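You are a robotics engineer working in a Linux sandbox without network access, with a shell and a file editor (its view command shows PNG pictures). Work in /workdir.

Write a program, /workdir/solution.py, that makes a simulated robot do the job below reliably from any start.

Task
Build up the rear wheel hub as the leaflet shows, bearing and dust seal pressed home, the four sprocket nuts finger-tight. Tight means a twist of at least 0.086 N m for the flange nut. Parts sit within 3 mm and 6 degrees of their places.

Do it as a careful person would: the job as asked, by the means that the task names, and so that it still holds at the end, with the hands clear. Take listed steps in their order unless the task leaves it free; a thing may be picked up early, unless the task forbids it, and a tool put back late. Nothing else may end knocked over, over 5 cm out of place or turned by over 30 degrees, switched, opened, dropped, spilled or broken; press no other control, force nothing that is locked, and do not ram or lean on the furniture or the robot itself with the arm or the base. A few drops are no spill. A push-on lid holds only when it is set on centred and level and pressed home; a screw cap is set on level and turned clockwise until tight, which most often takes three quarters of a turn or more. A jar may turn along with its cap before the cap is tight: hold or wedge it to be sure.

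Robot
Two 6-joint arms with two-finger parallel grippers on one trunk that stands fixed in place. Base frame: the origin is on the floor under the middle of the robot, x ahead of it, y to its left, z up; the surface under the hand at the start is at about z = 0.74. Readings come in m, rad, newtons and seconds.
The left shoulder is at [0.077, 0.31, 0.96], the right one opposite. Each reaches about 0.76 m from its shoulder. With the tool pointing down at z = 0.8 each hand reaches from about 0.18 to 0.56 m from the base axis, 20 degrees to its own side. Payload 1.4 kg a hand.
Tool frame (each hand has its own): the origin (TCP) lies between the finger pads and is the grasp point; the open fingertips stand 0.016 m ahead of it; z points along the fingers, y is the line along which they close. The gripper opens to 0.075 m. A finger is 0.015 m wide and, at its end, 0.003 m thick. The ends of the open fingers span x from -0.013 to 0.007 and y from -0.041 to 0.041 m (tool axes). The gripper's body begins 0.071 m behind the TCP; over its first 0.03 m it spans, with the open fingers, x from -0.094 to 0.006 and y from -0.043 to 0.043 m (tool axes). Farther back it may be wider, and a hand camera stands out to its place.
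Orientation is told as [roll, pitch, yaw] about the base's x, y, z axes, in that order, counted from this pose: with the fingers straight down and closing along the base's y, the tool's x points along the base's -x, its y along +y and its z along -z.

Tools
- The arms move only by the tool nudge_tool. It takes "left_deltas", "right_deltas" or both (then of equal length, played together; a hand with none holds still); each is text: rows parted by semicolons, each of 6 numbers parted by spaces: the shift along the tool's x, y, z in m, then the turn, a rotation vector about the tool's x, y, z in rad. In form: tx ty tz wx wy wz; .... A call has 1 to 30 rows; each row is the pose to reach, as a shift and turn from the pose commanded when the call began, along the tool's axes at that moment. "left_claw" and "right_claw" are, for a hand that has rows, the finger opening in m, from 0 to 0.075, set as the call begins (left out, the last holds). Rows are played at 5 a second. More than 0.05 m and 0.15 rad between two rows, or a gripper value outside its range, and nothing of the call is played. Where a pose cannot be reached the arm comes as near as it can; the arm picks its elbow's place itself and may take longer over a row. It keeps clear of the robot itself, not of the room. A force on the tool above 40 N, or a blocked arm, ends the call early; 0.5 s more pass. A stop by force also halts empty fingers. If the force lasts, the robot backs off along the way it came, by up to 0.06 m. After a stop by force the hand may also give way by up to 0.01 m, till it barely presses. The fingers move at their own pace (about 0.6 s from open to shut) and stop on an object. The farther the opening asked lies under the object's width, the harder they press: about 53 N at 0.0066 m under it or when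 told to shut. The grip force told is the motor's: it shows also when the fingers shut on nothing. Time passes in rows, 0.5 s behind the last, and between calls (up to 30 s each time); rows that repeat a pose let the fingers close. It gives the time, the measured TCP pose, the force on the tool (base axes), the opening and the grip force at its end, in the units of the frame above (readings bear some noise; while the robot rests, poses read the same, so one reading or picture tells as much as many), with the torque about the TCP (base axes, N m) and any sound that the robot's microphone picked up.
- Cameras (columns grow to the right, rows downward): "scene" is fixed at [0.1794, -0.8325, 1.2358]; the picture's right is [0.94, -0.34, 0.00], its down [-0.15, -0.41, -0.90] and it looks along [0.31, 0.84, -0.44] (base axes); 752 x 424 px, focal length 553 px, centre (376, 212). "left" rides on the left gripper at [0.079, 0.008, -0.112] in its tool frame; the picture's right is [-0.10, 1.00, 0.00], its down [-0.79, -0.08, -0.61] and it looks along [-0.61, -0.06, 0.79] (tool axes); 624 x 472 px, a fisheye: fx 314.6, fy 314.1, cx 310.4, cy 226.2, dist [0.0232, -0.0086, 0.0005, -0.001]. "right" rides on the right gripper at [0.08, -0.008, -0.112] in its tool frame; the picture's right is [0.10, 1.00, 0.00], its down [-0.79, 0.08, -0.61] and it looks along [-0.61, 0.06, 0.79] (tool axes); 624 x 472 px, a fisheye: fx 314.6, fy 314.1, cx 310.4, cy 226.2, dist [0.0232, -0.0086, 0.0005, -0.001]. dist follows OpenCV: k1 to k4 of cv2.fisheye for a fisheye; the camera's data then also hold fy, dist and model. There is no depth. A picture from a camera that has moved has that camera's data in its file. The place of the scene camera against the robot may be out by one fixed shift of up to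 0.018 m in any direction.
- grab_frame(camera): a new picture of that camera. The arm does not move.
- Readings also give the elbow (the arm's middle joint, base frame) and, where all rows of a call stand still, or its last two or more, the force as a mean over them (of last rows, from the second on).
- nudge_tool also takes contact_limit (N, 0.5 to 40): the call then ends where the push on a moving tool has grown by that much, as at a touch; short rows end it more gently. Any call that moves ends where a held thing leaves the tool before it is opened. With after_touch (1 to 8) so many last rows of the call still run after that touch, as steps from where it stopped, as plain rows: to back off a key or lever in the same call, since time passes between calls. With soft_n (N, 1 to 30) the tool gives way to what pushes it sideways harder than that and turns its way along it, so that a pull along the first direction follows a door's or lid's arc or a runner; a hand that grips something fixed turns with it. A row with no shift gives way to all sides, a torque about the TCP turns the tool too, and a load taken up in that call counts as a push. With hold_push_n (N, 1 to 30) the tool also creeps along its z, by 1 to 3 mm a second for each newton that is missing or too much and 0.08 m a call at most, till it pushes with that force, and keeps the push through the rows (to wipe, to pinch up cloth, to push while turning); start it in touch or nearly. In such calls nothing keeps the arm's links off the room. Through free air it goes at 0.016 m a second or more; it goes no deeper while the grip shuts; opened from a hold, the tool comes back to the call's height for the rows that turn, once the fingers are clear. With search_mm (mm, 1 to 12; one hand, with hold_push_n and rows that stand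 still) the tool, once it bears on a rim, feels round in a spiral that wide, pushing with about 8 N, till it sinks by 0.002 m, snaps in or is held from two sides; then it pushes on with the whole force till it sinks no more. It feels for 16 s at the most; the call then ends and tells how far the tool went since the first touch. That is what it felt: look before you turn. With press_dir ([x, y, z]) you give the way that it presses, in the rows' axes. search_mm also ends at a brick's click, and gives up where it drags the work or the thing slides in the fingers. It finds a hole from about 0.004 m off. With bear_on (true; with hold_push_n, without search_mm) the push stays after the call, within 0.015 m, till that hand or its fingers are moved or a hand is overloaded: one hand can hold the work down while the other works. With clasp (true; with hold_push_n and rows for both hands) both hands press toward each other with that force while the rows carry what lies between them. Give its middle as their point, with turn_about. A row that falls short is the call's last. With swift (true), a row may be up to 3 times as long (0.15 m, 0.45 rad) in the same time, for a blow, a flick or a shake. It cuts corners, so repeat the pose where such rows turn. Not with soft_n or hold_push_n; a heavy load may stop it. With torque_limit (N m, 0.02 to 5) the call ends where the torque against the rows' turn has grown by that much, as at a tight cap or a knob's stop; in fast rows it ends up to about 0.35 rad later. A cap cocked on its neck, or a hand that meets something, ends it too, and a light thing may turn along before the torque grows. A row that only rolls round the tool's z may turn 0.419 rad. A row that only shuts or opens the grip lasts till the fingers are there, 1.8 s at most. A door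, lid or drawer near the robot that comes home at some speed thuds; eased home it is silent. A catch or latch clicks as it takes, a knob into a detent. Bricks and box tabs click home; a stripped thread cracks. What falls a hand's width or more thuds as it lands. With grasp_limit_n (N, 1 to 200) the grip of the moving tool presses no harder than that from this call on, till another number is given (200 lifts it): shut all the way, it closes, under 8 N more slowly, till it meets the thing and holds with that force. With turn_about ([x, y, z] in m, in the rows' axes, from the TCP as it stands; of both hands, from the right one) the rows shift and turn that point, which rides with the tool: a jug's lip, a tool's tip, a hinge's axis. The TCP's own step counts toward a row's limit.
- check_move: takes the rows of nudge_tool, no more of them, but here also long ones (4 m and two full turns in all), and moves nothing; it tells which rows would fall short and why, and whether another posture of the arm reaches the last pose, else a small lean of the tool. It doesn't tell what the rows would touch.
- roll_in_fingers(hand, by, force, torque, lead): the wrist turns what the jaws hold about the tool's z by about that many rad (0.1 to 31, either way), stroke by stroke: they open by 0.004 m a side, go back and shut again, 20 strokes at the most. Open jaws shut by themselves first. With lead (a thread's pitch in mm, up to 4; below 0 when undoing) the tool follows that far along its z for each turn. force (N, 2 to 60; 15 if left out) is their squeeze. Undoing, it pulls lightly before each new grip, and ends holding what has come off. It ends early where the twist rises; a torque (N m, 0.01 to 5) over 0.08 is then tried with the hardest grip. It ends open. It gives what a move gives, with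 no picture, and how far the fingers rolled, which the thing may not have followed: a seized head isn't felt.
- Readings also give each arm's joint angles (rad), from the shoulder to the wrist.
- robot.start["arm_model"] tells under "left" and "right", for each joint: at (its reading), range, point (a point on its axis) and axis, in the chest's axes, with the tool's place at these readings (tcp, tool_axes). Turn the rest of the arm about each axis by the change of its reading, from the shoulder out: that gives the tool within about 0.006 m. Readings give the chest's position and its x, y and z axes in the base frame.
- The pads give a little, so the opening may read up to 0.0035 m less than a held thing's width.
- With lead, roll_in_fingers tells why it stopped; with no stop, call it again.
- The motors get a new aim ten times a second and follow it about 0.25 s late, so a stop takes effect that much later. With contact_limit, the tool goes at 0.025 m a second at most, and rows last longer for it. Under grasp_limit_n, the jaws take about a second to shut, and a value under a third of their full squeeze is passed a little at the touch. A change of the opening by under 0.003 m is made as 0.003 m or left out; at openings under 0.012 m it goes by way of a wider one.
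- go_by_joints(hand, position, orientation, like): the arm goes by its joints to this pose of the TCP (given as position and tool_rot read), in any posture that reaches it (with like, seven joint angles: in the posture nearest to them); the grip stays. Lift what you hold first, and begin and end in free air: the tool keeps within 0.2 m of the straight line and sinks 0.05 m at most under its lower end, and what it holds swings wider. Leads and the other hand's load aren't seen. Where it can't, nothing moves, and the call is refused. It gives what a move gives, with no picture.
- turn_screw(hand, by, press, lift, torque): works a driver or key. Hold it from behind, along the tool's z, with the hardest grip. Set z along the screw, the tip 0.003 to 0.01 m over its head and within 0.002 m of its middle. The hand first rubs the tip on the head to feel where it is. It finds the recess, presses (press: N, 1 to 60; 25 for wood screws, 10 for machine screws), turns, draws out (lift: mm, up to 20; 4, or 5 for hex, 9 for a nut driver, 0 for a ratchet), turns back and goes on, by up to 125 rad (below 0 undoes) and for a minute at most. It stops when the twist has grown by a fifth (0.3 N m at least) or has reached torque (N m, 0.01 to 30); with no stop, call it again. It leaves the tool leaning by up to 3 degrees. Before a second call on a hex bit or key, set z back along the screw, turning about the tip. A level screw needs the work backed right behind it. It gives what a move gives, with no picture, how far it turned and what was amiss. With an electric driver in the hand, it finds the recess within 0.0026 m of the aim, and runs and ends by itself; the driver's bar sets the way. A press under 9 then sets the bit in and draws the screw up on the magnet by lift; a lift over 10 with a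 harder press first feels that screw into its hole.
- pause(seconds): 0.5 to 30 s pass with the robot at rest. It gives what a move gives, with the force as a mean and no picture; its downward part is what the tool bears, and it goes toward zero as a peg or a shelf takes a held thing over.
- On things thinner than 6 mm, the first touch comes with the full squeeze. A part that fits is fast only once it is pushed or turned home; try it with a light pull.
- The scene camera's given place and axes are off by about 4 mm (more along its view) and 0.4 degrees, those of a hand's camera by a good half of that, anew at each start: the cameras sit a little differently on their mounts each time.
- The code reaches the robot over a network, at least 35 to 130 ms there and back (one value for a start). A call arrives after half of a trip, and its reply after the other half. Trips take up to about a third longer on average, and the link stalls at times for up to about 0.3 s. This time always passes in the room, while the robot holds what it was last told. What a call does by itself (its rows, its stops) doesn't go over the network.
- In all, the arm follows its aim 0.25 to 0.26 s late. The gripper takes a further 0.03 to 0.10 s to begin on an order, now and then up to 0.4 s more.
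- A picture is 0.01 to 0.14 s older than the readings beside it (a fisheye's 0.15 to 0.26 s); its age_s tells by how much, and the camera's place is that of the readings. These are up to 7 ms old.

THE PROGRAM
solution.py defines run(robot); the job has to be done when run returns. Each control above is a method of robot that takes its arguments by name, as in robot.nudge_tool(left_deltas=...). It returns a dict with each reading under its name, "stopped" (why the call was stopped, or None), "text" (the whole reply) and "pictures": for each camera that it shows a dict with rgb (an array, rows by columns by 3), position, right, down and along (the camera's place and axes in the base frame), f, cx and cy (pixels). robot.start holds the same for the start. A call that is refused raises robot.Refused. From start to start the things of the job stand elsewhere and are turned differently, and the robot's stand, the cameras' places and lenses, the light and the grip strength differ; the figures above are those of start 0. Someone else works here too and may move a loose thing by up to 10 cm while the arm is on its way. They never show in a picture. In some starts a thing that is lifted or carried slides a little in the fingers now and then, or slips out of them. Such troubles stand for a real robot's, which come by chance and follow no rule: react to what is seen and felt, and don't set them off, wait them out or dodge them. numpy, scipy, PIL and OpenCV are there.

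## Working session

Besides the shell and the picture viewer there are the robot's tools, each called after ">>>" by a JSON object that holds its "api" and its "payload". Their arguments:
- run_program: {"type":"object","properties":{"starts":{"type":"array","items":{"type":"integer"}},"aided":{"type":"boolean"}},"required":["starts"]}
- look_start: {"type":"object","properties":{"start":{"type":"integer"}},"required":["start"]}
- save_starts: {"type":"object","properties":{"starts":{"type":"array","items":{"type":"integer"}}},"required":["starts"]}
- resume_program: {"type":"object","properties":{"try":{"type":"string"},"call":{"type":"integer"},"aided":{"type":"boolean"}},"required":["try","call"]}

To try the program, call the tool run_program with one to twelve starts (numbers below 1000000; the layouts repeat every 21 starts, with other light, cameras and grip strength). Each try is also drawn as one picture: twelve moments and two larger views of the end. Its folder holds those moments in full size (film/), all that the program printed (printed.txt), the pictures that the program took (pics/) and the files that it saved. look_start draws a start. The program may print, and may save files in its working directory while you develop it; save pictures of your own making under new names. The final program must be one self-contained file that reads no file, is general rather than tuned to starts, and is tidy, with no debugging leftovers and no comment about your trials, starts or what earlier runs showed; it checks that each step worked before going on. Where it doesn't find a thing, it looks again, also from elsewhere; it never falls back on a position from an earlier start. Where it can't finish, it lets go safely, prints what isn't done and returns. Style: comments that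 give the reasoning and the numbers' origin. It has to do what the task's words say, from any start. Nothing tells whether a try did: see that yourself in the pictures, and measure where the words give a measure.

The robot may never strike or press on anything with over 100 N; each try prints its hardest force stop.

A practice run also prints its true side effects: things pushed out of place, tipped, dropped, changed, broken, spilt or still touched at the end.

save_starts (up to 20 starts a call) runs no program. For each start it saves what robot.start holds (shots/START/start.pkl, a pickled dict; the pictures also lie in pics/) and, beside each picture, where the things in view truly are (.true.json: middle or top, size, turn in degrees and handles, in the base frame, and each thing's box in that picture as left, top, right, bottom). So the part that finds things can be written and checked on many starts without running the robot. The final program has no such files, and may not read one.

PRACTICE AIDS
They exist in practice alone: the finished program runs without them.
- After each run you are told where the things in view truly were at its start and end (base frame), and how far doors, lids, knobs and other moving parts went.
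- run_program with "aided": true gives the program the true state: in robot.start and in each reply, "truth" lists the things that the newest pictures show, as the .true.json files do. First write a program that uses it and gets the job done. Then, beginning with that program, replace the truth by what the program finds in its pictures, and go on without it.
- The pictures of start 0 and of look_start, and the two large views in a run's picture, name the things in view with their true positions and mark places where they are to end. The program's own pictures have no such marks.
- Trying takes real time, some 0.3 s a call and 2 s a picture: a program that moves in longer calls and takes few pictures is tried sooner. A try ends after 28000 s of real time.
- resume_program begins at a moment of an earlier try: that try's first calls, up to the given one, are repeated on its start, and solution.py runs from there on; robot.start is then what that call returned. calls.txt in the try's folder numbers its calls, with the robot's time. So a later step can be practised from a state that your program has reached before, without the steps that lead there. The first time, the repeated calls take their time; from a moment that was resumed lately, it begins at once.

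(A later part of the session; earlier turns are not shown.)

```bash
cd /workdir; cat src/c_view.py src/d_arm.py
```

```text
# ---------------------------------------------------------------- pictures and the fitting of shapes to them

SIGHT_STEPS = np.r_[np.arange(1.2, 20, 1.0), np.arange(20, 130, 2.0)] * MM


def camera_pose(picture):
    left, _, right = np.linalg.svd(np.c_[picture["right"], picture["down"], picture["along"]])
    return rigid(left @ right, picture["position"])


class Fit:
    """Where a shape was found, what the picture alone tells of that, and how well its edges matched."""

    def __init__(self, pose, weight, match, extent):
        self.pose, self.weight, self.match, self.extent = pose, weight, match, extent


class View:
    """A picture of a hand's fisheye camera, taken at the joint readings `joints`."""

    def __init__(self, picture, arm, joints, opening):
        self.rgb, self.arm, self.joints, self.opening = picture["rgb"], arm, joints, opening
        self.focal = np.array([picture["f"], picture["fy"]])
        self.centre = np.array([picture["cx"], picture["cy"]])
        self.bend = np.r_[np.asarray(picture["dist"])[::-1], 1]
        self.image = cv2.GaussianBlur(self.rgb.astype(np.float32), (0, 0), 0.6)
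        self.locate()

    def locate(self):
        """Takes up the arm's newest calibration."""
        self.tool = self.arm.true_pose(self.joints)
        self.camera = self.tool @ self.arm.mount()
        self.eye, self.to_camera = self.camera[:3, 3], inverse(self.camera)

    def project(self, points):
        points = apply(self.to_camera, points)
        aside = length(points[..., :2]) + 1e-12
        angle = np.arctan2(aside, points[..., 2])
        scale = angle * np.polyval(self.bend, np.minimum(angle, 1.5) ** 2) / aside
        return points[..., :2] * scale[..., None] * self.focal + self.centre

    def on_level(self, pixels, z):
        """The points at height z that these pixels show."""
        flat = (np.asarray(pixels, float) - self.centre) / self.focal
        angle = bent = length(flat) + 1e-12
        for _ in range(4):
            angle = bent / np.polyval(self.bend, angle ** 2)
        rays = np.concatenate([flat * (np.sin(angle) / bent)[..., None], np.cos(angle)[..., None]], -1)
        rays = rays @ self.camera[:3, :3].T
        return self.eye + rays * ((z - self.eye[2]) / np.minimum(rays[..., 2], -0.02))[..., None]

    def in_frame(self, pixels, margin=5):
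        return np.all((pixels > margin) & (pixels < np.array(self.rgb.shape[1::-1]) - 1 - margin), axis=-1)

    def hidden(self, points, things):
        """Which points lie behind any of the (shape, pose) pairs."""
        toward = self.eye - points
        sight = points[:, None] + (toward / length(toward)[:, None])[:, None] * SIGHT_STEPS[:, None]
        hidden = np.zeros(len(points), bool)
        for shape, pose in things:
            hidden |= shape.contains(apply(inverse(pose), sight)).any(axis=1)
        return hidden

    def behind_hand(self, points):
        toward = self.eye - points
        # The hand lies between 0.06 and 0.2 m from its camera.
        ranges = np.minimum(np.arange(0.06, 0.2, 1.5 * MM), length(toward)[:, None] - MM)
        sight = self.eye - (toward / length(toward)[:, None])[:, None] * ranges[..., None]
        return hand(self.opening).contains(apply(inverse(self.tool), sight)).any(axis=1)

    def seen_edges(self, shape, pose, others, past_hand=True):
        """The shape's edges, in its own frame, that nothing hides."""
        edges = shape.outline(apply(inverse(pose), self.eye))
        edges = edges[self.in_frame(self.project(apply(pose, edges[:, :3])))]
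        points = apply(pose, edges[:, :3])
        hidden = self.hidden(points, [(shape, pose), *others])
        return edges[~(hidden | self.behind_hand(points))] if past_hand else edges[~hidden]

    def trace(self, edges, pose):
        """Points, pixels, the unit normals there and the pixels that each point stands for."""
        points = apply(pose, edges[:, :3])
        pixels = self.project(points)
        along = self.project(points + edges[:, 3:] @ pose[:3, :3].T * 0.1) - pixels
        extent = length(along) + 1e-9
        return points, pixels, along[:, ::-1] * [-1, 1] / extent[:, None], extent * 10

    def nearest_edges(self, pixels, normals, reach):
        """How far along each normal the likeliest step in colour lies, and its contrast."""
        steps = np.arange(-reach - 1, reach + 1.01, 0.5)
        colours = 0
        for aside in (-1, 0, 1):
            spots = (pixels + aside * normals[:, ::-1] * [-1, 1])[:, None] + normals[:, None] * steps[:, None]
            colours = colours + cv2.remap(self.image, spots.astype(np.float32), None, cv2.INTER_CUBIC) / 3
        slope = length(colours[:, 2:] - colours[:, :-2])
        before, here, after, steps = slope[:, :-2], slope[:, 1:-1], slope[:, 2:], steps[2:-2]
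        merit = np.where((here >= before) & (here > after), np.sqrt(here) * np.exp(-(steps / reach) ** 2), 0)
        best = np.arange(len(merit)), merit.argmax(axis=1)
        peak = 0.25 * (before[best] - after[best]) / np.minimum(before[best] - 2 * here[best] + after[best], -1e-6)
        brightness = colours[:, 2:-2][best].mean(axis=1)
        return steps[best[1]] + np.clip(peak, -0.5, 0.5), (merit[best] > 0) * here[best] / (3 + 0.03 * brightness)

    def fit(self, shape, guess, doubt, others=(), reach=4, past_hand=True):
        """Moves the shape from `guess` (standard deviations `doubt`) until its edges lie on the picture's."""
        pose, prior = guess, np.diag(1 / doubt ** 2)
        reaches = [r for r in (12, 9, 7, 5, 4, 3) if r <= reach] + [2.5, 2, 2, 1.5, 1.5]
        for count, reach in enumerate(reaches):
            if count in (0, len(reaches) - 3):
                edges = self.seen_edges(shape, pose, others, past_hand)
            if len(edges) < 8:
                return Fit(guess, np.zeros((6, 6)), 0.0, 0.0)
            points, pixels, normals, extent = self.trace(edges, pose)
            miss, contrast = self.nearest_edges(pixels, normals, reach)
            slopes = np.stack([((self.project(points + 1e-5 * axis) - pixels) * normals).sum(1) for axis in np.eye(3)], 1) / 1e-5
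            jacobian = np.c_[slopes, np.cross(points - pose[:3, 3], slopes)]
            # An edge is good to a quarter of a pixel over stretches of 15 pixels: about one unit of weight a pixel.
            weights = extent * np.minimum(contrast, 1) / (1 + (miss / (0.3 * reach)) ** 2) * min(1, (2 / reach) ** 2)
            weight = jacobian.T @ (jacobian * weights[:, None])
            pose = moved(pose, np.linalg.solve(weight + prior, jacobian.T @ (weights * miss) - prior @ offset(guess, pose)))
        hits = np.minimum(contrast, 1) * np.exp(-(miss / 0.8) ** 2)
        return Fit(pose, weight, np.average(hits, weights=extent), extent.sum())

    def slide(self, shape, pose, radius, others=(), past_hand=True):
        """The pose swung about the camera, by up to `radius` pixels, to where its edges match best."""
        edges = self.seen_edges(shape, pose, others, past_hand)
        if len(edges) < 8:
            return pose
        points, pixels, normals, extent = self.trace(edges, pose)
        blurred = cv2.GaussianBlur(self.image, (0, 0), 1.2)
        slope = (cv2.Sobel(blurred, -1, 1, 0) + 1j * cv2.Sobel(blurred, -1, 0, 1)) / 8
        slope = np.take_along_axis(slope, abs(slope).argmax(axis=2)[..., None], 2)[..., 0]
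        # Squared, a gradient no longer tells which side is the brighter.
        field = np.pad(slope ** 2 / (abs(slope) ** 2 + 4), radius)
        score = 0
        for (u, v), normal, size in zip(np.round(pixels).astype(int), normals, extent):
            score = score + size * (field[v:v + 2 * radius + 1, u:u + 2 * radius + 1] * complex(normal[0], -normal[1]) ** 2).real
        best = np.array(np.unravel_index(score.argmax(), score.shape)[::-1]) - radius
        ray = points.mean(axis=0) - self.eye
        slopes = [self.project(self.eye + ray + 1e-5 * np.cross(axis, ray)) - self.project(self.eye + ray) for axis in np.eye(3)]
        swing = np.linalg.pinv(np.transpose(slopes) / 1e-5, rcond=1e-3) @ best
        return shift(*self.eye) @ turn(*swing) @ shift(*-self.eye) @ pose


# ---------------------------------------------------------------- the arms

SHOULDERS = {"left": np.array([0.06, 0.3, 0.96]), "right": np.array([0.06, -0.3, 0.96])}
# From the arm's model: shoulder offset, upper arm, forearm (across, along), wrist, and the TCP
# along and beside the roll axis.
SHOULDER, UPPER, FORE, WRIST, REACH, ASIDE = 0.02, 0.264, (0.06, 0.245), 0.074, 0.1663, 0.044
FORE_LENGTH, FORE_ANGLE = np.hypot(*FORE), np.arctan2(*FORE)
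STIFFNESS = np.array([80.0, 80.0, 80.0, 10.0, 10.0, 10.0])
# What may be amiss with an arm, as standard deviations: the zero of each joint, the sag of
# three joints, the place and the tilt of its foot, and the camera's seat (shift, turn).
ERROR_SIZES = np.r_[np.array([1.5, 1.5, 1.5, 4, 2, 4, 0.4, 0.4, 0.6]) * DEG, [12 * MM] * 3, [0.7 * DEG] * 2,
                    np.array([1.5, 1.5, 3.5]) * MM, [0.25 * DEG] * 3]


def forward(joints):
    """The TCP's pose, from the shoulder, for one set of joint angles or a stack of them."""
    swing, upper, elbow, pitch, side, roll = np.moveaxis(joints, -1, 0)
    fore, wrist = upper + elbow - FORE_ANGLE, upper + elbow + pitch
    out = SHOULDER + UPPER * np.sin(upper) + FORE_LENGTH * np.sin(fore) + WRIST * np.sin(wrist)
    up = UPPER * np.cos(upper) + FORE_LENGTH * np.cos(fore) + WRIST * np.cos(wrist)
    axes = (Rotation.from_euler("ZYX", np.stack([swing, wrist, side], -1)) * Rotation.from_rotvec(roll[..., None] * UP)).as_matrix()
    pose = np.zeros(axes.shape[:-2] + (4, 4))
    pose[..., :3, :3], pose[..., 3, 3] = axes, 1
    pose[..., :3, 3] = np.stack([out * np.cos(swing), out * np.sin(swing), up], -1) + axes @ [ASIDE, 0, REACH]
    return pose


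def backward(pose):
    """The joint angles, elbow up, for a pose from the shoulder; a stretched arm if it is too far."""
    wrist = apply(pose, (-ASIDE, 0, -REACH))
    swing = heading(wrist)
    x, _, z = (turn(z=-swing) @ pose)[:3, :3].T
    slope = np.arctan2(z[0], z[2]) % (2 * np.pi)
    out, up = length(wrist[:2]) - SHOULDER - WRIST * np.sin(slope), wrist[2] - WRIST * np.cos(slope)
    bend = np.arccos(np.clip((out ** 2 + up ** 2 - UPPER ** 2 - FORE_LENGTH ** 2) / (2 * UPPER * FORE_LENGTH), -1, 1))
    upper = np.arctan2(out, up) - np.arctan2(FORE_LENGTH * np.sin(bend), UPPER + FORE_LENGTH * np.cos(bend))
    level = np.array([np.cos(slope), 0, -np.sin(slope)])
    roll = np.arctan2(np.cross(level, x) @ z, level @ x)
    return np.array([swing, upper, bend + FORE_ANGLE, slope - upper - bend - FORE_ANGLE, -np.arcsin(z[1]), roll])


def joint_errors(joints, errors):
    """What the joints truly have over their readings: their zeros, and a sag with the links' weight."""
    upper, fore, wrist = np.moveaxis(np.sin(np.cumsum(joints[..., 1:4], -1) - [0, FORE_ANGLE, 0]), -1, 0)
    elbow, none = fore + 0.4 * wrist, 0 * wrist
    return errors[:6] + np.stack([none, errors[6] * (1.5 * upper + elbow), errors[7] * elbow, errors[8] * wrist, none, none], -1)


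def jacobian(joints):
    return offset(forward(joints), forward(joints + 1e-5 * np.eye(6))).T / 1e-5


class Arm:
    """One arm with its camera. Poses are true ones; joint angles are as the motors read them."""

    def __init__(self, robot, side, readings):
        self.robot, self.side, self.readings = robot, side, readings
        self.errors = np.zeros(len(ERROR_SIZES))
        self.given_mount = inverse(self.read_pose()) @ camera_pose(robot.start["pictures"][side])
        self.aim = self.joints()

    # -- what the arm reads, and where it truly is

    def read_pose(self):
        axes = Rotation.from_euler("xyz", self.readings[self.side + "_tool_rot"]).as_matrix() @ DOWNWARD
        return rigid(axes, self.readings[self.side + "_position"])

    def joints(self, read=None):
        return backward(shift(*-SHOULDERS[self.side]) @ (self.read_pose() if read is None else read))

    def opening(self):
        return self.readings[self.side + "_grip_width"]

    def foot(self, errors):
        return shift(*SHOULDERS[self.side] + errors[9:12]) @ turn(*errors[12:14])

    def mount(self, errors=None):
        errors = self.errors if errors is None else errors
        return self.given_mount @ shift(*errors[14:17]) @ turn(*errors[17:20])

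    def true_pose(self, joints, errors=None):
        errors = self.errors if errors is None else errors
        return self.foot(errors) @ forward(joints + joint_errors(joints, errors))

    def pose(self):
        return self.true_pose(self.joints())

    def solve(self, pose):
        true = backward(inverse(self.foot(self.errors)) @ pose)
        return true - joint_errors(true - self.errors[:6], self.errors)

    def slack(self, pose):
        """How many radians the tightest joint has to spare at this pose; below 0 it is out of reach."""
        joints = self.solve(pose)
        stretch = joints[2] + min(self.errors[2], 0) - FORE_ANGLE
        return min(stretch - 0.25, 1.5 - abs(joints[3]), 1.4 - abs(joints[4]), 2.0 - abs(joints[5]), joints[1] + 0.1)

    # -- moving

    def play(self, path, claw=None, **options):
        """Commands a list of joint angles, one a row. Returns why the call stopped early, if it did."""
        for first in range(0, len(path), 30):
            rows = np.array(path[first:first + 30])
            steps = offset(np.eye(4), inverse(forward(self.aim)) @ forward(rows))
            options[self.side + "_deltas"] = "; ".join(" ".join(f"{value:.5f}" for value in step) for step in steps)
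            if claw is not None:
                options[self.side + "_claw"] = float(np.clip(claw, 0, 0.075))
            reply = self.robot.nudge_tool(**options)
            self.readings.update(reply)
            self.aim = rows[-1]
            if reply["stopped"]:
                self.aim = self.joints()
                return reply["stopped"]
        return None

    def rows_to(self, joints, pace=35 * MM, start=None):
        """Even steps of the joints, short enough for the limits of a row (0.05 m, 0.15 rad)."""
        start = self.aim if start is None else start
        for count in itertools.count(1):
            path = np.linspace(start, joints, count + 1)
            poses = forward(path)
            steps = offset(poses[:-1], poses[1:])
            if length(steps[:, :3]).max() <= pace and length(steps[:, 3:]).max() <= 0.14:
                return list(path[1:])

    def go(self, pose, claw=None, pace=35 * MM, rest=1):
        path = self.rows_to(self.solve(pose), pace)
        return self.play(path + path[-1:] * rest, claw)

    def look(self):
        picture = self.robot.grab_frame(camera=self.side)["pictures"][self.side]
        return View(picture, self, self.joints(camera_pose(picture) @ inverse(self.given_mount)), self.opening())


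class Calibration:
    """Finds both arms' errors from pictures of their own fingers and of parts that stand on the bench."""

    def __init__(self, arms):
        self.arms, self.sightings, self.finger_sightings, self.landmarks = arms, [], [], {}

    @staticmethod
    def whitener(fit, floor):
        """Scales a pose's residual to unit variance; `floor` is what the model itself leaves unexplained."""
        return np.linalg.inv(np.linalg.cholesky(np.linalg.inv(fit.weight + np.diag(1 / spread(300, 300, 90, 90) ** 2)) + np.diag(floor ** 2)))

    def add(self, view, fit, name):
        self.landmarks.setdefault(name, np.r_[fit.pose[:2, 3], yaw_of(fit.pose)])
        self.sightings.append((view.arm, view.joints, view.to_camera @ fit.pose, self.whitener(fit, spread(0.7, 0.7, 0.15, 0.15)), name))

    def add_fingers(self, view):
        shape = fingers(view.opening)
        fit = view.fit(shape, view.slide(shape, view.tool, 12, past_hand=False), spread(4, 4, 0.3, 0.3), reach=5, past_hand=False)
        if fit.match > 0.6:
            self.finger_sightings.append((view.arm, view.tool, view.to_camera @ fit.pose, self.whitener(fit, spread(0.1, 0.1, 0.05, 0.05))))
        return fit

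    def landmark(self, name, places=None):
        x, y, yaw = (places or self.landmarks)[name]
        return upright((x, y, TABLE), yaw)

    def residuals(self, values):
        count = len(ERROR_SIZES)
        places = dict(zip(self.landmarks, values[len(self.arms) * count:].reshape(-1, 3)))
        poses = {name: self.landmark(name, places) for name in places}
        blocks = []
        for index, arm in enumerate(self.arms):
            errors = values[index * count:(index + 1) * count]
            mount = arm.mount(errors)
            blocks += [white @ offset(tool, tool @ mount @ seen) for who, tool, seen, white in self.finger_sightings if who is arm]
            own = [sighting[1:] for sighting in self.sightings if sighting[0] is arm]
            if own:
                joints, seen, white, names = zip(*own)
                miss = offset(np.array([poses[name] for name in names]), arm.true_pose(np.array(joints), errors) @ mount @ np.array(seen))
                miss[:, 5] = wrapped(miss[:, 5], np.pi / 2)
                blocks += list(np.einsum("nij,nj->ni", white, miss))
        return np.array(blocks)

    def solve(self):
        values = np.concatenate([arm.errors for arm in self.arms] + list(self.landmarks.values()))
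        prior = np.r_[np.tile(1 / ERROR_SIZES ** 2, len(self.arms)), np.zeros(3 * len(self.landmarks))]
        for count in range(4):
            miss = self.residuals(values)
            slopes = np.stack([(self.residuals(values + step) - miss).ravel() for step in 1e-6 * np.eye(len(values))], 1) / 1e-6
            # Once the estimate is near, a sighting that disagrees with the rest counts for less.
            weights = np.repeat(1 / (1 + (miss ** 2).sum(axis=1) / 25 * (count > 0)), 6)
            values = values - np.linalg.solve(slopes.T @ (slopes * weights[:, None]) + np.diag(prior + 1),
                                              slopes.T @ (weights * miss.ravel()) + prior * values)
        for arm in self.arms:
            arm.errors, values = np.split(values, [len(ERROR_SIZES)])
        self.landmarks = dict(zip(self.landmarks, values.reshape(-1, 3)))
        return miss
```

```bash
cd /workdir; cat dev/xlib.py dev/xman.py dev/off.py dev/mk.sh dev/x14.py
```

```text
# ---- development helpers
import pickle, time, os
np.set_printoptions(precision=4,suppress=True,linewidth=200)
class Spy:
    """wraps the robot: counts calls, keeps the truth"""
    def __init__(s,robot,n=0): s.robot=robot; s.start=robot.start; s.n=n; s.truth=list(robot.start.get('truth') or []); s.Refused=robot.Refused; s.calls=[]; s.seen=[]
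    def __getattr__(s,k):
        def f(**a):
            r=getattr(s.robot,k)(**a); s.n+=1; s.last=r
            if k=='grab_frame': s.seen=r.get('truth') or []
            return r
        return f
def truth_pose(t):
    T=upright((*t['centre'][:2],t['foot_top_z'][0]),t['yaw']*DEG)
    return T@shift(-.0375) if 'damper' in t['name'] else T
def extra(r): return ' | '.join(l for l in r['text'].split('\n') if not l.startswith(('time','left_','right_','chest')) and 'joints allow' not in l and l)
def note(arm,tag='',target=None):
    r=arm.readings; h=arm.side; P=arm.pose()
    print(tag,'#%d'%arm.robot.n,'t%.0f'%r['time'],'p',((P[:3,3]-[0,0,TABLE])*1e3).round(1),'' if target is None else 'err %s'%(offset(target,P)*([1e3]*3+[57.3]*3)).round(1),'F',r[h+'_force'],'w',r[h+'_grip_width'],r[h+'_grip_force'],extra(r))
def draw(view,items,name,zoom=None,half=None):
    pts=[]
    for shape,pose,*o in items:
        e=view.seen_edges(shape,pose,o[0] if o else ())
        if len(e)==0: continue
        _,px,n,_=view.trace(e,pose); m,c=view.nearest_edges(px,n,2); pts.append(np.c_[px,(abs(m)<.6)&(c>.5)])
    pts=np.vstack(pts) if pts else np.array([[312,230,0.]])
    c=(pts[:,:2].max(0)+pts[:,:2].min(0))/2; hw=half or max(35,np.ptp(pts[:,:2],axis=0).max()/2+10); sc=280/hw
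    M=np.array([[sc,0,280-c[0]*sc],[0,sc,280-c[1]*sc]]); im=cv2.warpAffine(view.rgb[...,::-1].copy(),M,(560,560),flags=cv2.INTER_CUBIC)
    for u in pts: cv2.circle(im,tuple(int(v) for v in (u[:2]@M[:,:2].T+M[:,2])*16),18,(0,255,0) if u[2] else (0,0,255),-1,cv2.LINE_AA,4)
    if name: cv2.imwrite(name,im)
    return im
def look_pose(arm,point,distance,yaw,lean,roll=0,ray=(-.35,0,.94)):
    T=tool_pose((0,0,0),yaw,lean)@turn(z=roll)
    return shift(*(point-T[:3,:3]@(arm.given_mount[:3,3]+np.array(ray)*distance)))@T
def calibrate(R,arms,hub,car):
    cal=Calibration(arms); rng=np.random.default_rng(1)
    for arm in arms: arm.go(tool_pose((.25,.42*np.sign(SHOULDERS[arm.side][1]),.98),0))
    for arm in arms:
        n=0
        for k in range(3000):
            az=heading(hub[:3,3]-SHOULDERS[arm.side])
            P=look_pose(arm,hub[:3,3]+np.r_[rng.uniform(-.07,.07,2),.05],rng.uniform(.19,.3),az+rng.uniform(-1.3,1.3),rng.uniform(-.15,.55),rng.uniform(-1,1)*(k%2))
            if arm.slack(P)<.1 or P[2,3]<.88 or P[0,3]>hub[0,3]: continue
            arm.go(P,rest=4); v=arm.look(); ff=cal.add_fingers(v) if n<3 else None
            g=cal.landmark('hub') if 'hub' in cal.landmarks else hub
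            f=v.fit(HUB,v.slide(HUB,g,60 if n<3 else 20),spread(20,20,4,5),reach=9); f=v.fit(HUB,f.pose,spread(20,20,4,5))
            if f.match>.45: cal.add(v,f,'hub'); m=cal.solve()
            print(arm.side,n,'match %.2f ext %d'%(f.match,f.extent),'innov',(offset(g,f.pose)*([1e3]*3+[57.3]*3)).round(1),ff and round(ff.match,2)); n+=1
            if n>=10: break
        arm.go(tool_pose((.25,.42*np.sign(SHOULDERS[arm.side][1]),.98),0))
        print(np.degrees(arm.errors[:9]).round(1),(arm.errors[9:12]*1e3).round(1),(arm.errors[14:17]*1e3).round(1),'chi',(m**2).sum(1).round(0))
    return cal
def checkpoint(name,R,arms,**state):
    pickle.dump(dict(n=R.n,arms=[(a.side,a.errors,a.given_mount,a.aim) for a in arms],**state),open(name+'.pkl','wb')); print('CHECKPOINT',name,R.n)
def restore(robot,path):
    S=pickle.load(open(path,'rb')); R=Spy(robot,S['n']); readings=dict(S['readings']); arms=[]
    for side,errors,mount,aim in S['arms']:
        a=Arm.__new__(Arm); a.robot,a.side,a.readings,a.errors,a.given_mount,a.aim=R,side,readings,errors,mount,aim; arms.append(a)
    return R,arms,S
TIP=shift(z=-.016)
def force_shift(arm,joints,force): return jacobian(joints)[:3].T@force/STIFFNESS
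def settle(arm,pose,tol=.5*MM,tries=5,claw=None):
    goal=arm.solve(pose)
    for k in range(tries):
        e=offset(arm.pose(),pose)
        if length(e[:3])<tol and length(e[3:])<.5*DEG: break
        arm.play(arm.rows_to(arm.aim+.7*(goal-arm.joints()))*1+[arm.aim+.7*(goal-arm.joints())],claw)
    return k
def step(arm,pose,pace=.01,claw=None,rest=1,**o):
    """relative move: keeps whatever the command has over the reading"""
    path=arm.rows_to(arm.aim+arm.solve(pose)-arm.joints(),pace); return arm.play(path+path[-1:]*rest,claw,**o)
def tipframe(P,yaw,lean): return tool_pose(P,yaw,lean)@TIP
def sense(arm,shape,grip,base,others=(),doubt=spread(1.5,.7,1,3),tag=None,bshape=HUB):
    v=arm.look(); f=v.fit(shape,v.tool@grip,doubt,[(bshape,base),*others],reach=5)
    b=v.fit(bshape,base,spread(3,2,.5,2),[(shape,f.pose),*others],reach=5)
    rel=inverse(b.pose)@f.pose
    if tag:
        print(tag,'#%d'%arm.robot.n,'rel',(rel[:3,3]*1e3).round(1),'tilt',(rel[:2,2]/DEG).round(1),'yaw %.1f'%(yaw_of(rel)/DEG),'slip',(offset(v.tool@grip,f.pose)*([1e3]*3+[57.3]*3)).round(1),'m %.2f %.2f'%(f.match,b.match),'F',arm.readings[arm.side+'_force'],'w',arm.opening())
        draw(v,[(shape,f.pose,[(bshape,base)]),(bshape,b.pose,[(shape,f.pose)])],'%s_%d.png'%(tag.split()[0],arm.robot.n))
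    return v,f,b
def truth_of(R,name,near=None):
    L=[t for t in R.seen if name in t['name']]
    return min(L,key=lambda t:length(np.array(t['centre'][:2])-near[:2,3]) if near is not None else 0) if L else None
def pick(arm,shape,P,point,yaw,lean,width,claw=0,roundp=True,**o):
    """point in the part's frame; yaw in the world (round) or in the part's frame"""
    G=lambda P:tipframe(P[:3,3]+point if roundp else apply(P,point),yaw if roundp else yaw+yaw_of(P),lean)
    up=shift(z=shape.height-point[2]+.012)
    arm.go(shift(z=.85-G(P)[2,3]+.0)@G(P),claw=width+.016); arm.go(up@G(P),rest=2)
    for k in range(2):
        v=arm.look(); f=v.fit(shape,v.slide(shape,P,25 if k==0 else 5),spread(3,1,.3,6)); P=upright(f.pose[:3,3],yaw_of(f.pose))
        print('  see',(P[:3,3]*1e3).round(1),'m %.2f'%f.match)
        if k==0: settle(arm,up@G(P),1.*MM); step(arm,G(P)); settle(arm,G(P))
    settle(arm,G(P)); note(arm,'  at',G(P))
    arm.play([arm.aim]*7,claw,**o); v=arm.look(); f=v.fit(shape,P,spread(2,.3,.7,5),reach=5); grip=inverse(v.tool)@f.pose
    print('  held w',arm.opening(),arm.readings[arm.side+'_grip_force'],'moved',(offset(P,f.pose)*([1e3]*3+[57.3]*3)).round(1),'m %.2f'%f.match); draw(v,[(shape,f.pose)],'held_%d.png'%arm.robot.n)
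    return grip
def spun(goal,held): return goal@turn(z=yaw_of(inverse(goal)@held))
def align(arm,shape,grip,base,place,tol=.4*MM,roundp=True,tag='al',tries=5,**k):
    for n in range(tries):
        v,f,b=sense(arm,shape,grip,base,tag=tag if n==tries-1 else None,**k); goal=b.pose@place
        if roundp: goal=spun(goal,f.pose)
        e=offset(f.pose,goal); print('  err',(e*([1e3]*3+[57.3]*3)).round(1))
        if length(e[:2])<tol and abs(e[2])<1*MM and length(e[3:])<1*DEG: break
        settle(arm,goal@inverse(f.pose)@v.tool,.35*MM,3)
    return inverse(v.tool)@f.pose,b.pose
def carry(arm,pose,z):
    now=arm.pose(); step(arm,shift(z=z-now[2,3])@now,pace=.02); trim=arm.aim-arm.joints()
    path=arm.rows_to(arm.solve(shift(z=z-pose[2,3])@pose)+trim,.025); arm.play(path+path[-1:]); step(arm,pose)
def push(arm,force,pace=.01,rest=2,**o):
    q=arm.joints(); path=arm.rows_to(q+force_shift(arm,q,np.array(force,float)),pace); return arm.play(path+path[-1:]*rest,**o)
def save(R,arms,name,**k):
    R.pause(seconds=.5); checkpoint(name,R,arms,readings={k:v for k,v in arms[0].readings.items() if k!='pictures'},**k)
def park(arm): 
    now=arm.pose(); arm.go(shift(z=.87-now[2,3])@now); arm.go(tool_pose((.28,.36*np.sign(SHOULDERS[arm.side][1]),.93),0))
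def show(R,*names): print('TRUTH',[(t['name'][-6:],t['centre'],t['yaw'],t['tilt']) for t in R.seen if any(n in t['name'] for n in names)])
def run_in(arm,q,drop=.012):
    J=np.linalg.inv(jacobian(q)); out=turn(z=q[0])[:3,:3]
    D=max((J@np.r_[0,0,-drop,out@[0,a,0]] for a in (-.02,0,.02)),key=lambda d:abs(d[1:4]).min())
    return D+J@np.r_[0,0,0,out@[-.035,0,0]]*1+J@np.r_[0,0,0,0,0,.0]
def arrive(arm,pose,trim,drop=.012,claw=None):
    q=arm.solve(pose); D=run_in(arm,q,drop)
    if abs(D[5])<.015: D[5]=.02
    q=q+trim; first=arm.rows_to(q-D,.02)
    arm.play(first+[q-D*(1-s) for s in (0,.35,.65,.85,1,1)],claw)
def align(arm,shape,grip,base,place,trim,tol=.6*MM,roundp=True,tag='al',tries=5,**k):
    target=(spun(base@place,arm.pose()@grip) if roundp else base@place)@inverse(grip)
    for n in range(tries):
        arrive(arm,target,trim)
        v,f,b=sense(arm,shape,grip,base,tag=tag if n==tries-1 else None,**k); goal=b.pose@place; base=b.pose
        if roundp: goal=spun(goal,f.pose)
        e=offset(f.pose,goal); print('  err',(e*([1e3]*3+[57.3]*3)).round(1),'m %.2f %.2f'%(f.match,b.match))
        if length(e[:2])<tol and -3*MM<e[2]<1.5*MM and length(e[3:])<1.2*DEG: break
        new=goal@inverse(f.pose)@v.tool; trim=trim+(arm.solve(target)-v.joints)*(1 if n==0 else .7); target=new
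    return inverse(v.tool)@f.pose,b.pose,trim
def on_ray(v,P,z): return shift(*(P[:3,3]-v.eye)*((z-v.eye[2])/(P[2,3]-v.eye[2])-1))@P
def pick(arm,shape,P,point,yaw,lean,width,claw=0,roundp=True,z0=TABLE,gap=.016,**o):
    G=lambda P:tipframe(P[:3,3]+point if roundp else apply(P,point),yaw if roundp else yaw+yaw_of(P),lean)
    up=shift(z=shape.height-point[2]+.010); trim=np.zeros(6)
    arm.go(shift(z=.85-G(P)[2,3]+.0)@G(P),claw=min(width+gap,.075)); arrive(arm,up@G(P),trim); trim=arm.solve(up@G(P))-arm.joints()
    for k in range(4):
        v=arm.look(); f=v.fit(shape,v.slide(shape,P,25 if k==0 else 4),spread(3,2,.3,6)); P=on_ray(v,upright(f.pose[:3,3],yaw_of(f.pose)),z0)
        e=offset(v.tool,G(P)); print('  see',(f.pose[:3,3]*1e3).round(1),'m %.2f'%f.match,'err',(e*([1e3]*3+[57.3]*3)).round(1))
        if f.match<.45: return None,None
        if k and length(e[:2])<1.5*MM and abs(e[2])<1*MM or k==3: break
        if k: trim=trim+.8*(arm.solve(last)-v.joints)
        last=G(P); arrive(arm,last,trim,drop=.010)
    arm.play([arm.aim]*7,claw,**o); v=arm.look(); f=v.fit(shape,P,spread(2,2,.5,5),reach=5); H=on_ray(v,f.pose,z0); grip=inverse(v.tool)@H
    print('  held w',arm.opening(),arm.readings[arm.side+'_grip_force'],'moved',(offset(P,H)*([1e3]*3+[57.3]*3)).round(1),'dz %.1f m %.2f'%((f.pose[2,3]-z0)*1e3,f.match)); draw(v,[(shape,f.pose)],'held_%d.png'%arm.robot.n)
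    return grip,trim
def sense(arm,shape,grip,base,others=(),doubt=spread(1.5,1.5,1,3),tag=None,bshape=HUB):
    v=arm.look(); g=v.tool@grip; f=v.fit(shape,g,doubt,[(bshape,base),*others],reach=5); dz=f.pose[2,3]-g[2,3]
    if shape.radius<.03 or shape is DAMPER: f.pose=on_ray(v,f.pose,g[2,3])
    b=v.fit(bshape,v.slide(bshape,base,6,[(shape,f.pose),*others]),spread(3,2,.7,2),[(shape,f.pose),*others],reach=5)
    rel=inverse(b.pose)@f.pose
    if tag:
        print(tag,'#%d'%arm.robot.n,'rel',(rel[:3,3]*1e3).round(1),'tilt',(rel[:2,2]/DEG).round(1),'yaw %.1f'%(yaw_of(rel)/DEG),'slip',(offset(g,f.pose)*([1e3]*3+[57.3]*3)).round(1),'dz %.1f m %.2f %.2f'%(dz*1e3,f.match,b.match),'F',arm.readings[arm.side+'_force'],'w',arm.opening())
        draw(v,[(shape,f.pose,[(bshape,base),*others]),(bshape,b.pose,[(shape,f.pose),*others])],'%s_%d.png'%(tag.split()[0],arm.robot.n))
    return v,f,b
def lift(arm,z): now=arm.pose(); step(arm,shift(z=z-now[2,3])@now,pace=.015)
def clear_of(T,obst,half):
    pts=[(x,s*(half+t),16-r) for s in(-1,1) for r,t in((0,3),(10,5),(25,8),(45,16)) for x in(6,-6-.45*r,-6-.9*r)]+[(-94,s*(half+20),-34) for s in(-1,1)]+[(88+a,b,-122+c) for a in(-11,11) for b in(-13,13) for c in(-11,11)]
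    X=apply(T,np.array(pts)*MM); d=X[-8:,2].min()-TABLE
    for c,r,top in obst: d=min(d,np.maximum(length(X[:,:2]-c[:2])-r,X[:,2]-top).min())
    return d
def obstacles(R,D,skip): return [(np.array(t['centre'])+D,max(t['size'][:2])/2*(.85 if 'damper' in t['name'] else 1),t['foot_top_z'][1]) for t in R.seen if t is not skip and 'leaflet' not in t['name']]
def fetch(R,arm,D,name,near,shape,grips,width,places,claw=0,roundp=True,z0=TABLE,gap=.016,**o):
    """grips: (point,yaw) ; places: world poses"""
    az=heading(near[:3,3]-SHOULDERS[arm.side]); P=near
    for attempt in range(3):
        for lean in (0,.2,.4,.6,.8):
            Q=look_pose(arm,P[:3,3],.27,az,lean)
            if arm.slack(Q)>.05: break
        arm.go(Q); arm.look(); t=truth_of(R,name,P); P=shift(*D)@truth_pose(t); obst=obstacles(R,D,t); best=None
        for point,yaw in grips:
            for lean in (0,.1,.2,.3,.4,.5,.6,.7,.8,.88,.95):
                for k,place in enumerate(places):
                    G=tipframe(apply(P,point),yaw+yaw_of(P),lean)
                    opts=[place@turn(z=a) for a in np.arange(0,6.28,.26)] if roundp else [place]
                    for pl in opts:
                        H=tipframe(apply(pl,point),yaw+yaw_of(pl),lean); sl=min(arm.slack(G),arm.slack(H),arm.slack(shift(z=.03)@H),arm.slack(shift(z=.07)@G))
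                        sc=min(sl,.3)-lean-.05*abs(arm.solve(H)[5])-.05*abs(arm.solve(G)[5])
                        if sl>.02 and (best is None or sc>best[0]) and clear_of(G,obst,(width+gap)*500)>.004: best=(sc,point,yaw,lean,k,pl)
                if best and best[3]<=lean: break
        if best is None: return None
        _,point,yaw,lean,k,pl=best; print(name,'plan',np.round(point,3),'yaw %.2f lean %.1f k %d'%(yaw,lean,k))
        G=tipframe(apply(P,point),yaw+yaw_of(P),lean); arm.go(shift(z=.85-G[2,3])@G); arm.look(); t=truth_of(R,name,P)
        if t is None or length((shift(*D)@truth_pose(t))[:2,3]-P[:2,3])>.004: print('moved'); continue
        grip,trim=pick(arm,shape,P,point,yaw+yaw_of(P)*roundp,lean,width,claw,roundp,z0,gap,**o)
        if grip is None: continue
        assert abs(arm.opening()-width)<.004
        return grip,trim,k,pl
def over(arm,grip,goal,z=.855):
    lift(arm,z); Q=goal@inverse(grip); trim=arm.aim-arm.joints(); path=arm.rows_to(arm.solve(shift(z=z-Q[2,3])@Q)+trim,.025); arm.play(path+path[-1:]); return arm.aim-arm.joints()
ROUND=lambda z:[((0,0,z),a) for a in np.arange(0,6.28,.4)]
DG=[((.04*np.cos(a),.04*np.sin(a),.015),a+f*np.pi/2) for a in(-.41,.41) for f in(-1,1)]
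def anchor(arm,pose=None):
    q=arm.joints() if pose is None else arm.solve(pose); T=shift(*SHOULDERS[arm.side])@forward(q)
    r=arm.robot.go_by_joints(hand=arm.side,position=[float(x) for x in T[:3,3]],orientation=[float(x) for x in Rotation.from_matrix(T[:3,:3]@DOWNWARD).as_euler('xyz')]); arm.readings.update(r); arm.aim=q
    print('anchor',((arm.joints()-q)*1e3).round(0),extra(r))
def inhub(R,hub): print([(t['name'].split()[-1][:4],t['centre'],t['foot_top_z'][0],t['yaw'],t['tilt']) for t in R.seen if length(np.array(t['centre'][:2])-hub[:2,3])<.07])
def press(arm,point,forces,claw,yaw=None,lean=0):
    G=tipframe(point+[0,0,.004],heading(point-SHOULDERS[arm.side]) if yaw is None else yaw,lean); arm.go(shift(z=.025)@G,claw); arrive(arm,G,np.zeros(6)); step(arm,shift(z=-.006)@arm.pose(),pace=.003); note(arm,'touch',G)
    for F in forces:
        s=push(arm,(0,0,-F),pace=.02); note(arm,'F%d'%F,G)
        if s: break
    push(arm,(0,0,0),pace=.02); lift(arm,.87)
DG2=[((.04*np.cos(a),.04*np.sin(a),.013),a+f*np.pi/2+d) for a in(-.55,-.41,-.27,.27,.41,.55) for f in(-1,1) for d in(-.2,0,.2)]
def run_in(arm,q,drop=.012):
    T=forward(q); out=turn(z=q[0])[:3,:3]; back=drop*abs(T[:2,2]@out[:2,0])
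    return q-backward(moved(T,np.r_[out@[-back,0,drop],out@[.035,0,0]]))
_on_ray=on_ray
def on_ray(v,P,z):
    d=P[:3,3]-v.eye; s=abs(d[2])/length(d); k=(2.5*s)**2/((2.5*s)**2+1.0**2)
    return upright((*_on_ray(v,P,P[2,3]+k*(z-P[2,3]))[:2,3],z))@rigid(P[:3,:3])
_play=Arm.play
def guarded(self,path,*a,**k):
    z=self.true_pose(np.array(path))[:,2,3]; assert z.min()>TABLE-.12 and np.array(path)[:,2].min()>.3 and np.array(path)[:,2].max()<2.6,'bad path'
    s=_play(self,path,*a,**k)
    if s: print('STOP',self.robot.n,s)
    return s
Arm.play=guarded
import sys,glob,pickle,time; sys.path.insert(0,'/workdir/dev')
exec(''.join(open(f).read() for f in sorted(glob.glob('/workdir/src/[a-z]_*.py'))))
np.set_printoptions(precision=4,suppress=True,linewidth=200)
class FakeArm:
    def __init__(s,cam,tool,side): s.cam,s.tool,s.side=cam,tool,side
    def true_pose(s,q): return s.tool
    def mount(s): return inverse(s.tool)@s.cam
def mkview(l,raw=False):
    cam,tool=l['raw'] if raw else (l['camera'],l['tool'])
    return View(dict(rgb=l['rgb'],f=l['focal'][0],fy=l['focal'][1],cx=l['centre'][0],cy=l['centre'][1],dist=l['bend'][:4][::-1]),FakeArm(cam,tool,l['side']),None,l['opening'])
def sheet(ims,cols,name='/workdir/v/m.png',size=None):
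    if size: ims=[cv2.resize(i,(size,size*i.shape[0]//i.shape[1]),interpolation=cv2.INTER_AREA) for i in ims]
    while len(ims)%cols: ims.append(ims[0]*0)
    cv2.imwrite(name,np.vstack([np.hstack(ims[i:i+cols]) for i in range(0,len(ims),cols)]))
SURV=[0,1,2,3,4,5,6,7,8,9,13,19]
def surv(i): return pickle.load(open(f'/workdir/runs/028_start{i}/survey.pkl','rb'))
def truth_pose(t):
    T=upright((*t['centre'][:2],t['foot_top_z'][0]),t['yaw']*DEG)
    return T@shift(-.0375) if 'damper' in t['name'] else T
#!/bin/bash
cd /workdir; cat src/[a-d]_*.py dev/xlib.py "$@" > solution.py; python -m py_compile solution.py
def run(robot):
    R=Spy(robot); readings=dict(robot.start); arms=[Arm(R,s,readings) for s in SHOULDERS]; log=[]; truth={}
    home=lambda arm:tool_pose((.25,.42*np.sign(SHOULDERS[arm.side][1]),.98),0)
    def shot(arm,tag):
        v=arm.look(); log.append(dict(tag=tag,v=v,raw=(v.camera,v.tool),truth=R.seen))
    for arm in arms: arm.go(home(arm),claw=.075)
    for arm in arms:
        s=np.sign(SHOULDERS[arm.side][1]); arm.go(tool_pose((.32,.17*s,1.0),-.55*s),rest=4); shot(arm,'first'); arm.go(home(arm))
    import io,contextlib
    with contextlib.redirect_stdout(io.StringIO()): cal=calibrate(R,arms,[truth_pose(t) for t in R.truth if 'hub' in t['name']][0],None)
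    for arm in arms:
        s=np.sign(SHOULDERS[arm.side][1])
        for x,y in ((.42,.40),(.64,.40),(.64,.10),(.42,.10)):
            p=np.array([x,y*s,TABLE])
            for lean in np.arange(0,.9,.1):
                P=look_pose(arm,p,.3+.1*lean,heading(p-SHOULDERS[arm.side]),lean)
                if arm.slack(P)>.1 and P[0,3]<.54: break
            arm.go(P,rest=4); shot(arm,'survey')
        arm.go(home(arm))
    out=[]
    for l in log:
        v=l.pop('v'); v.locate(); out.append(dict(l,rgb=v.rgb,camera=v.camera,tool=v.tool,opening=v.opening,side=v.arm.side,focal=v.focal,centre=v.centre,bend=v.bend))
    pickle.dump(dict(views=out,hub=cal.landmark('hub')),open('survey.pkl','wb'))
```

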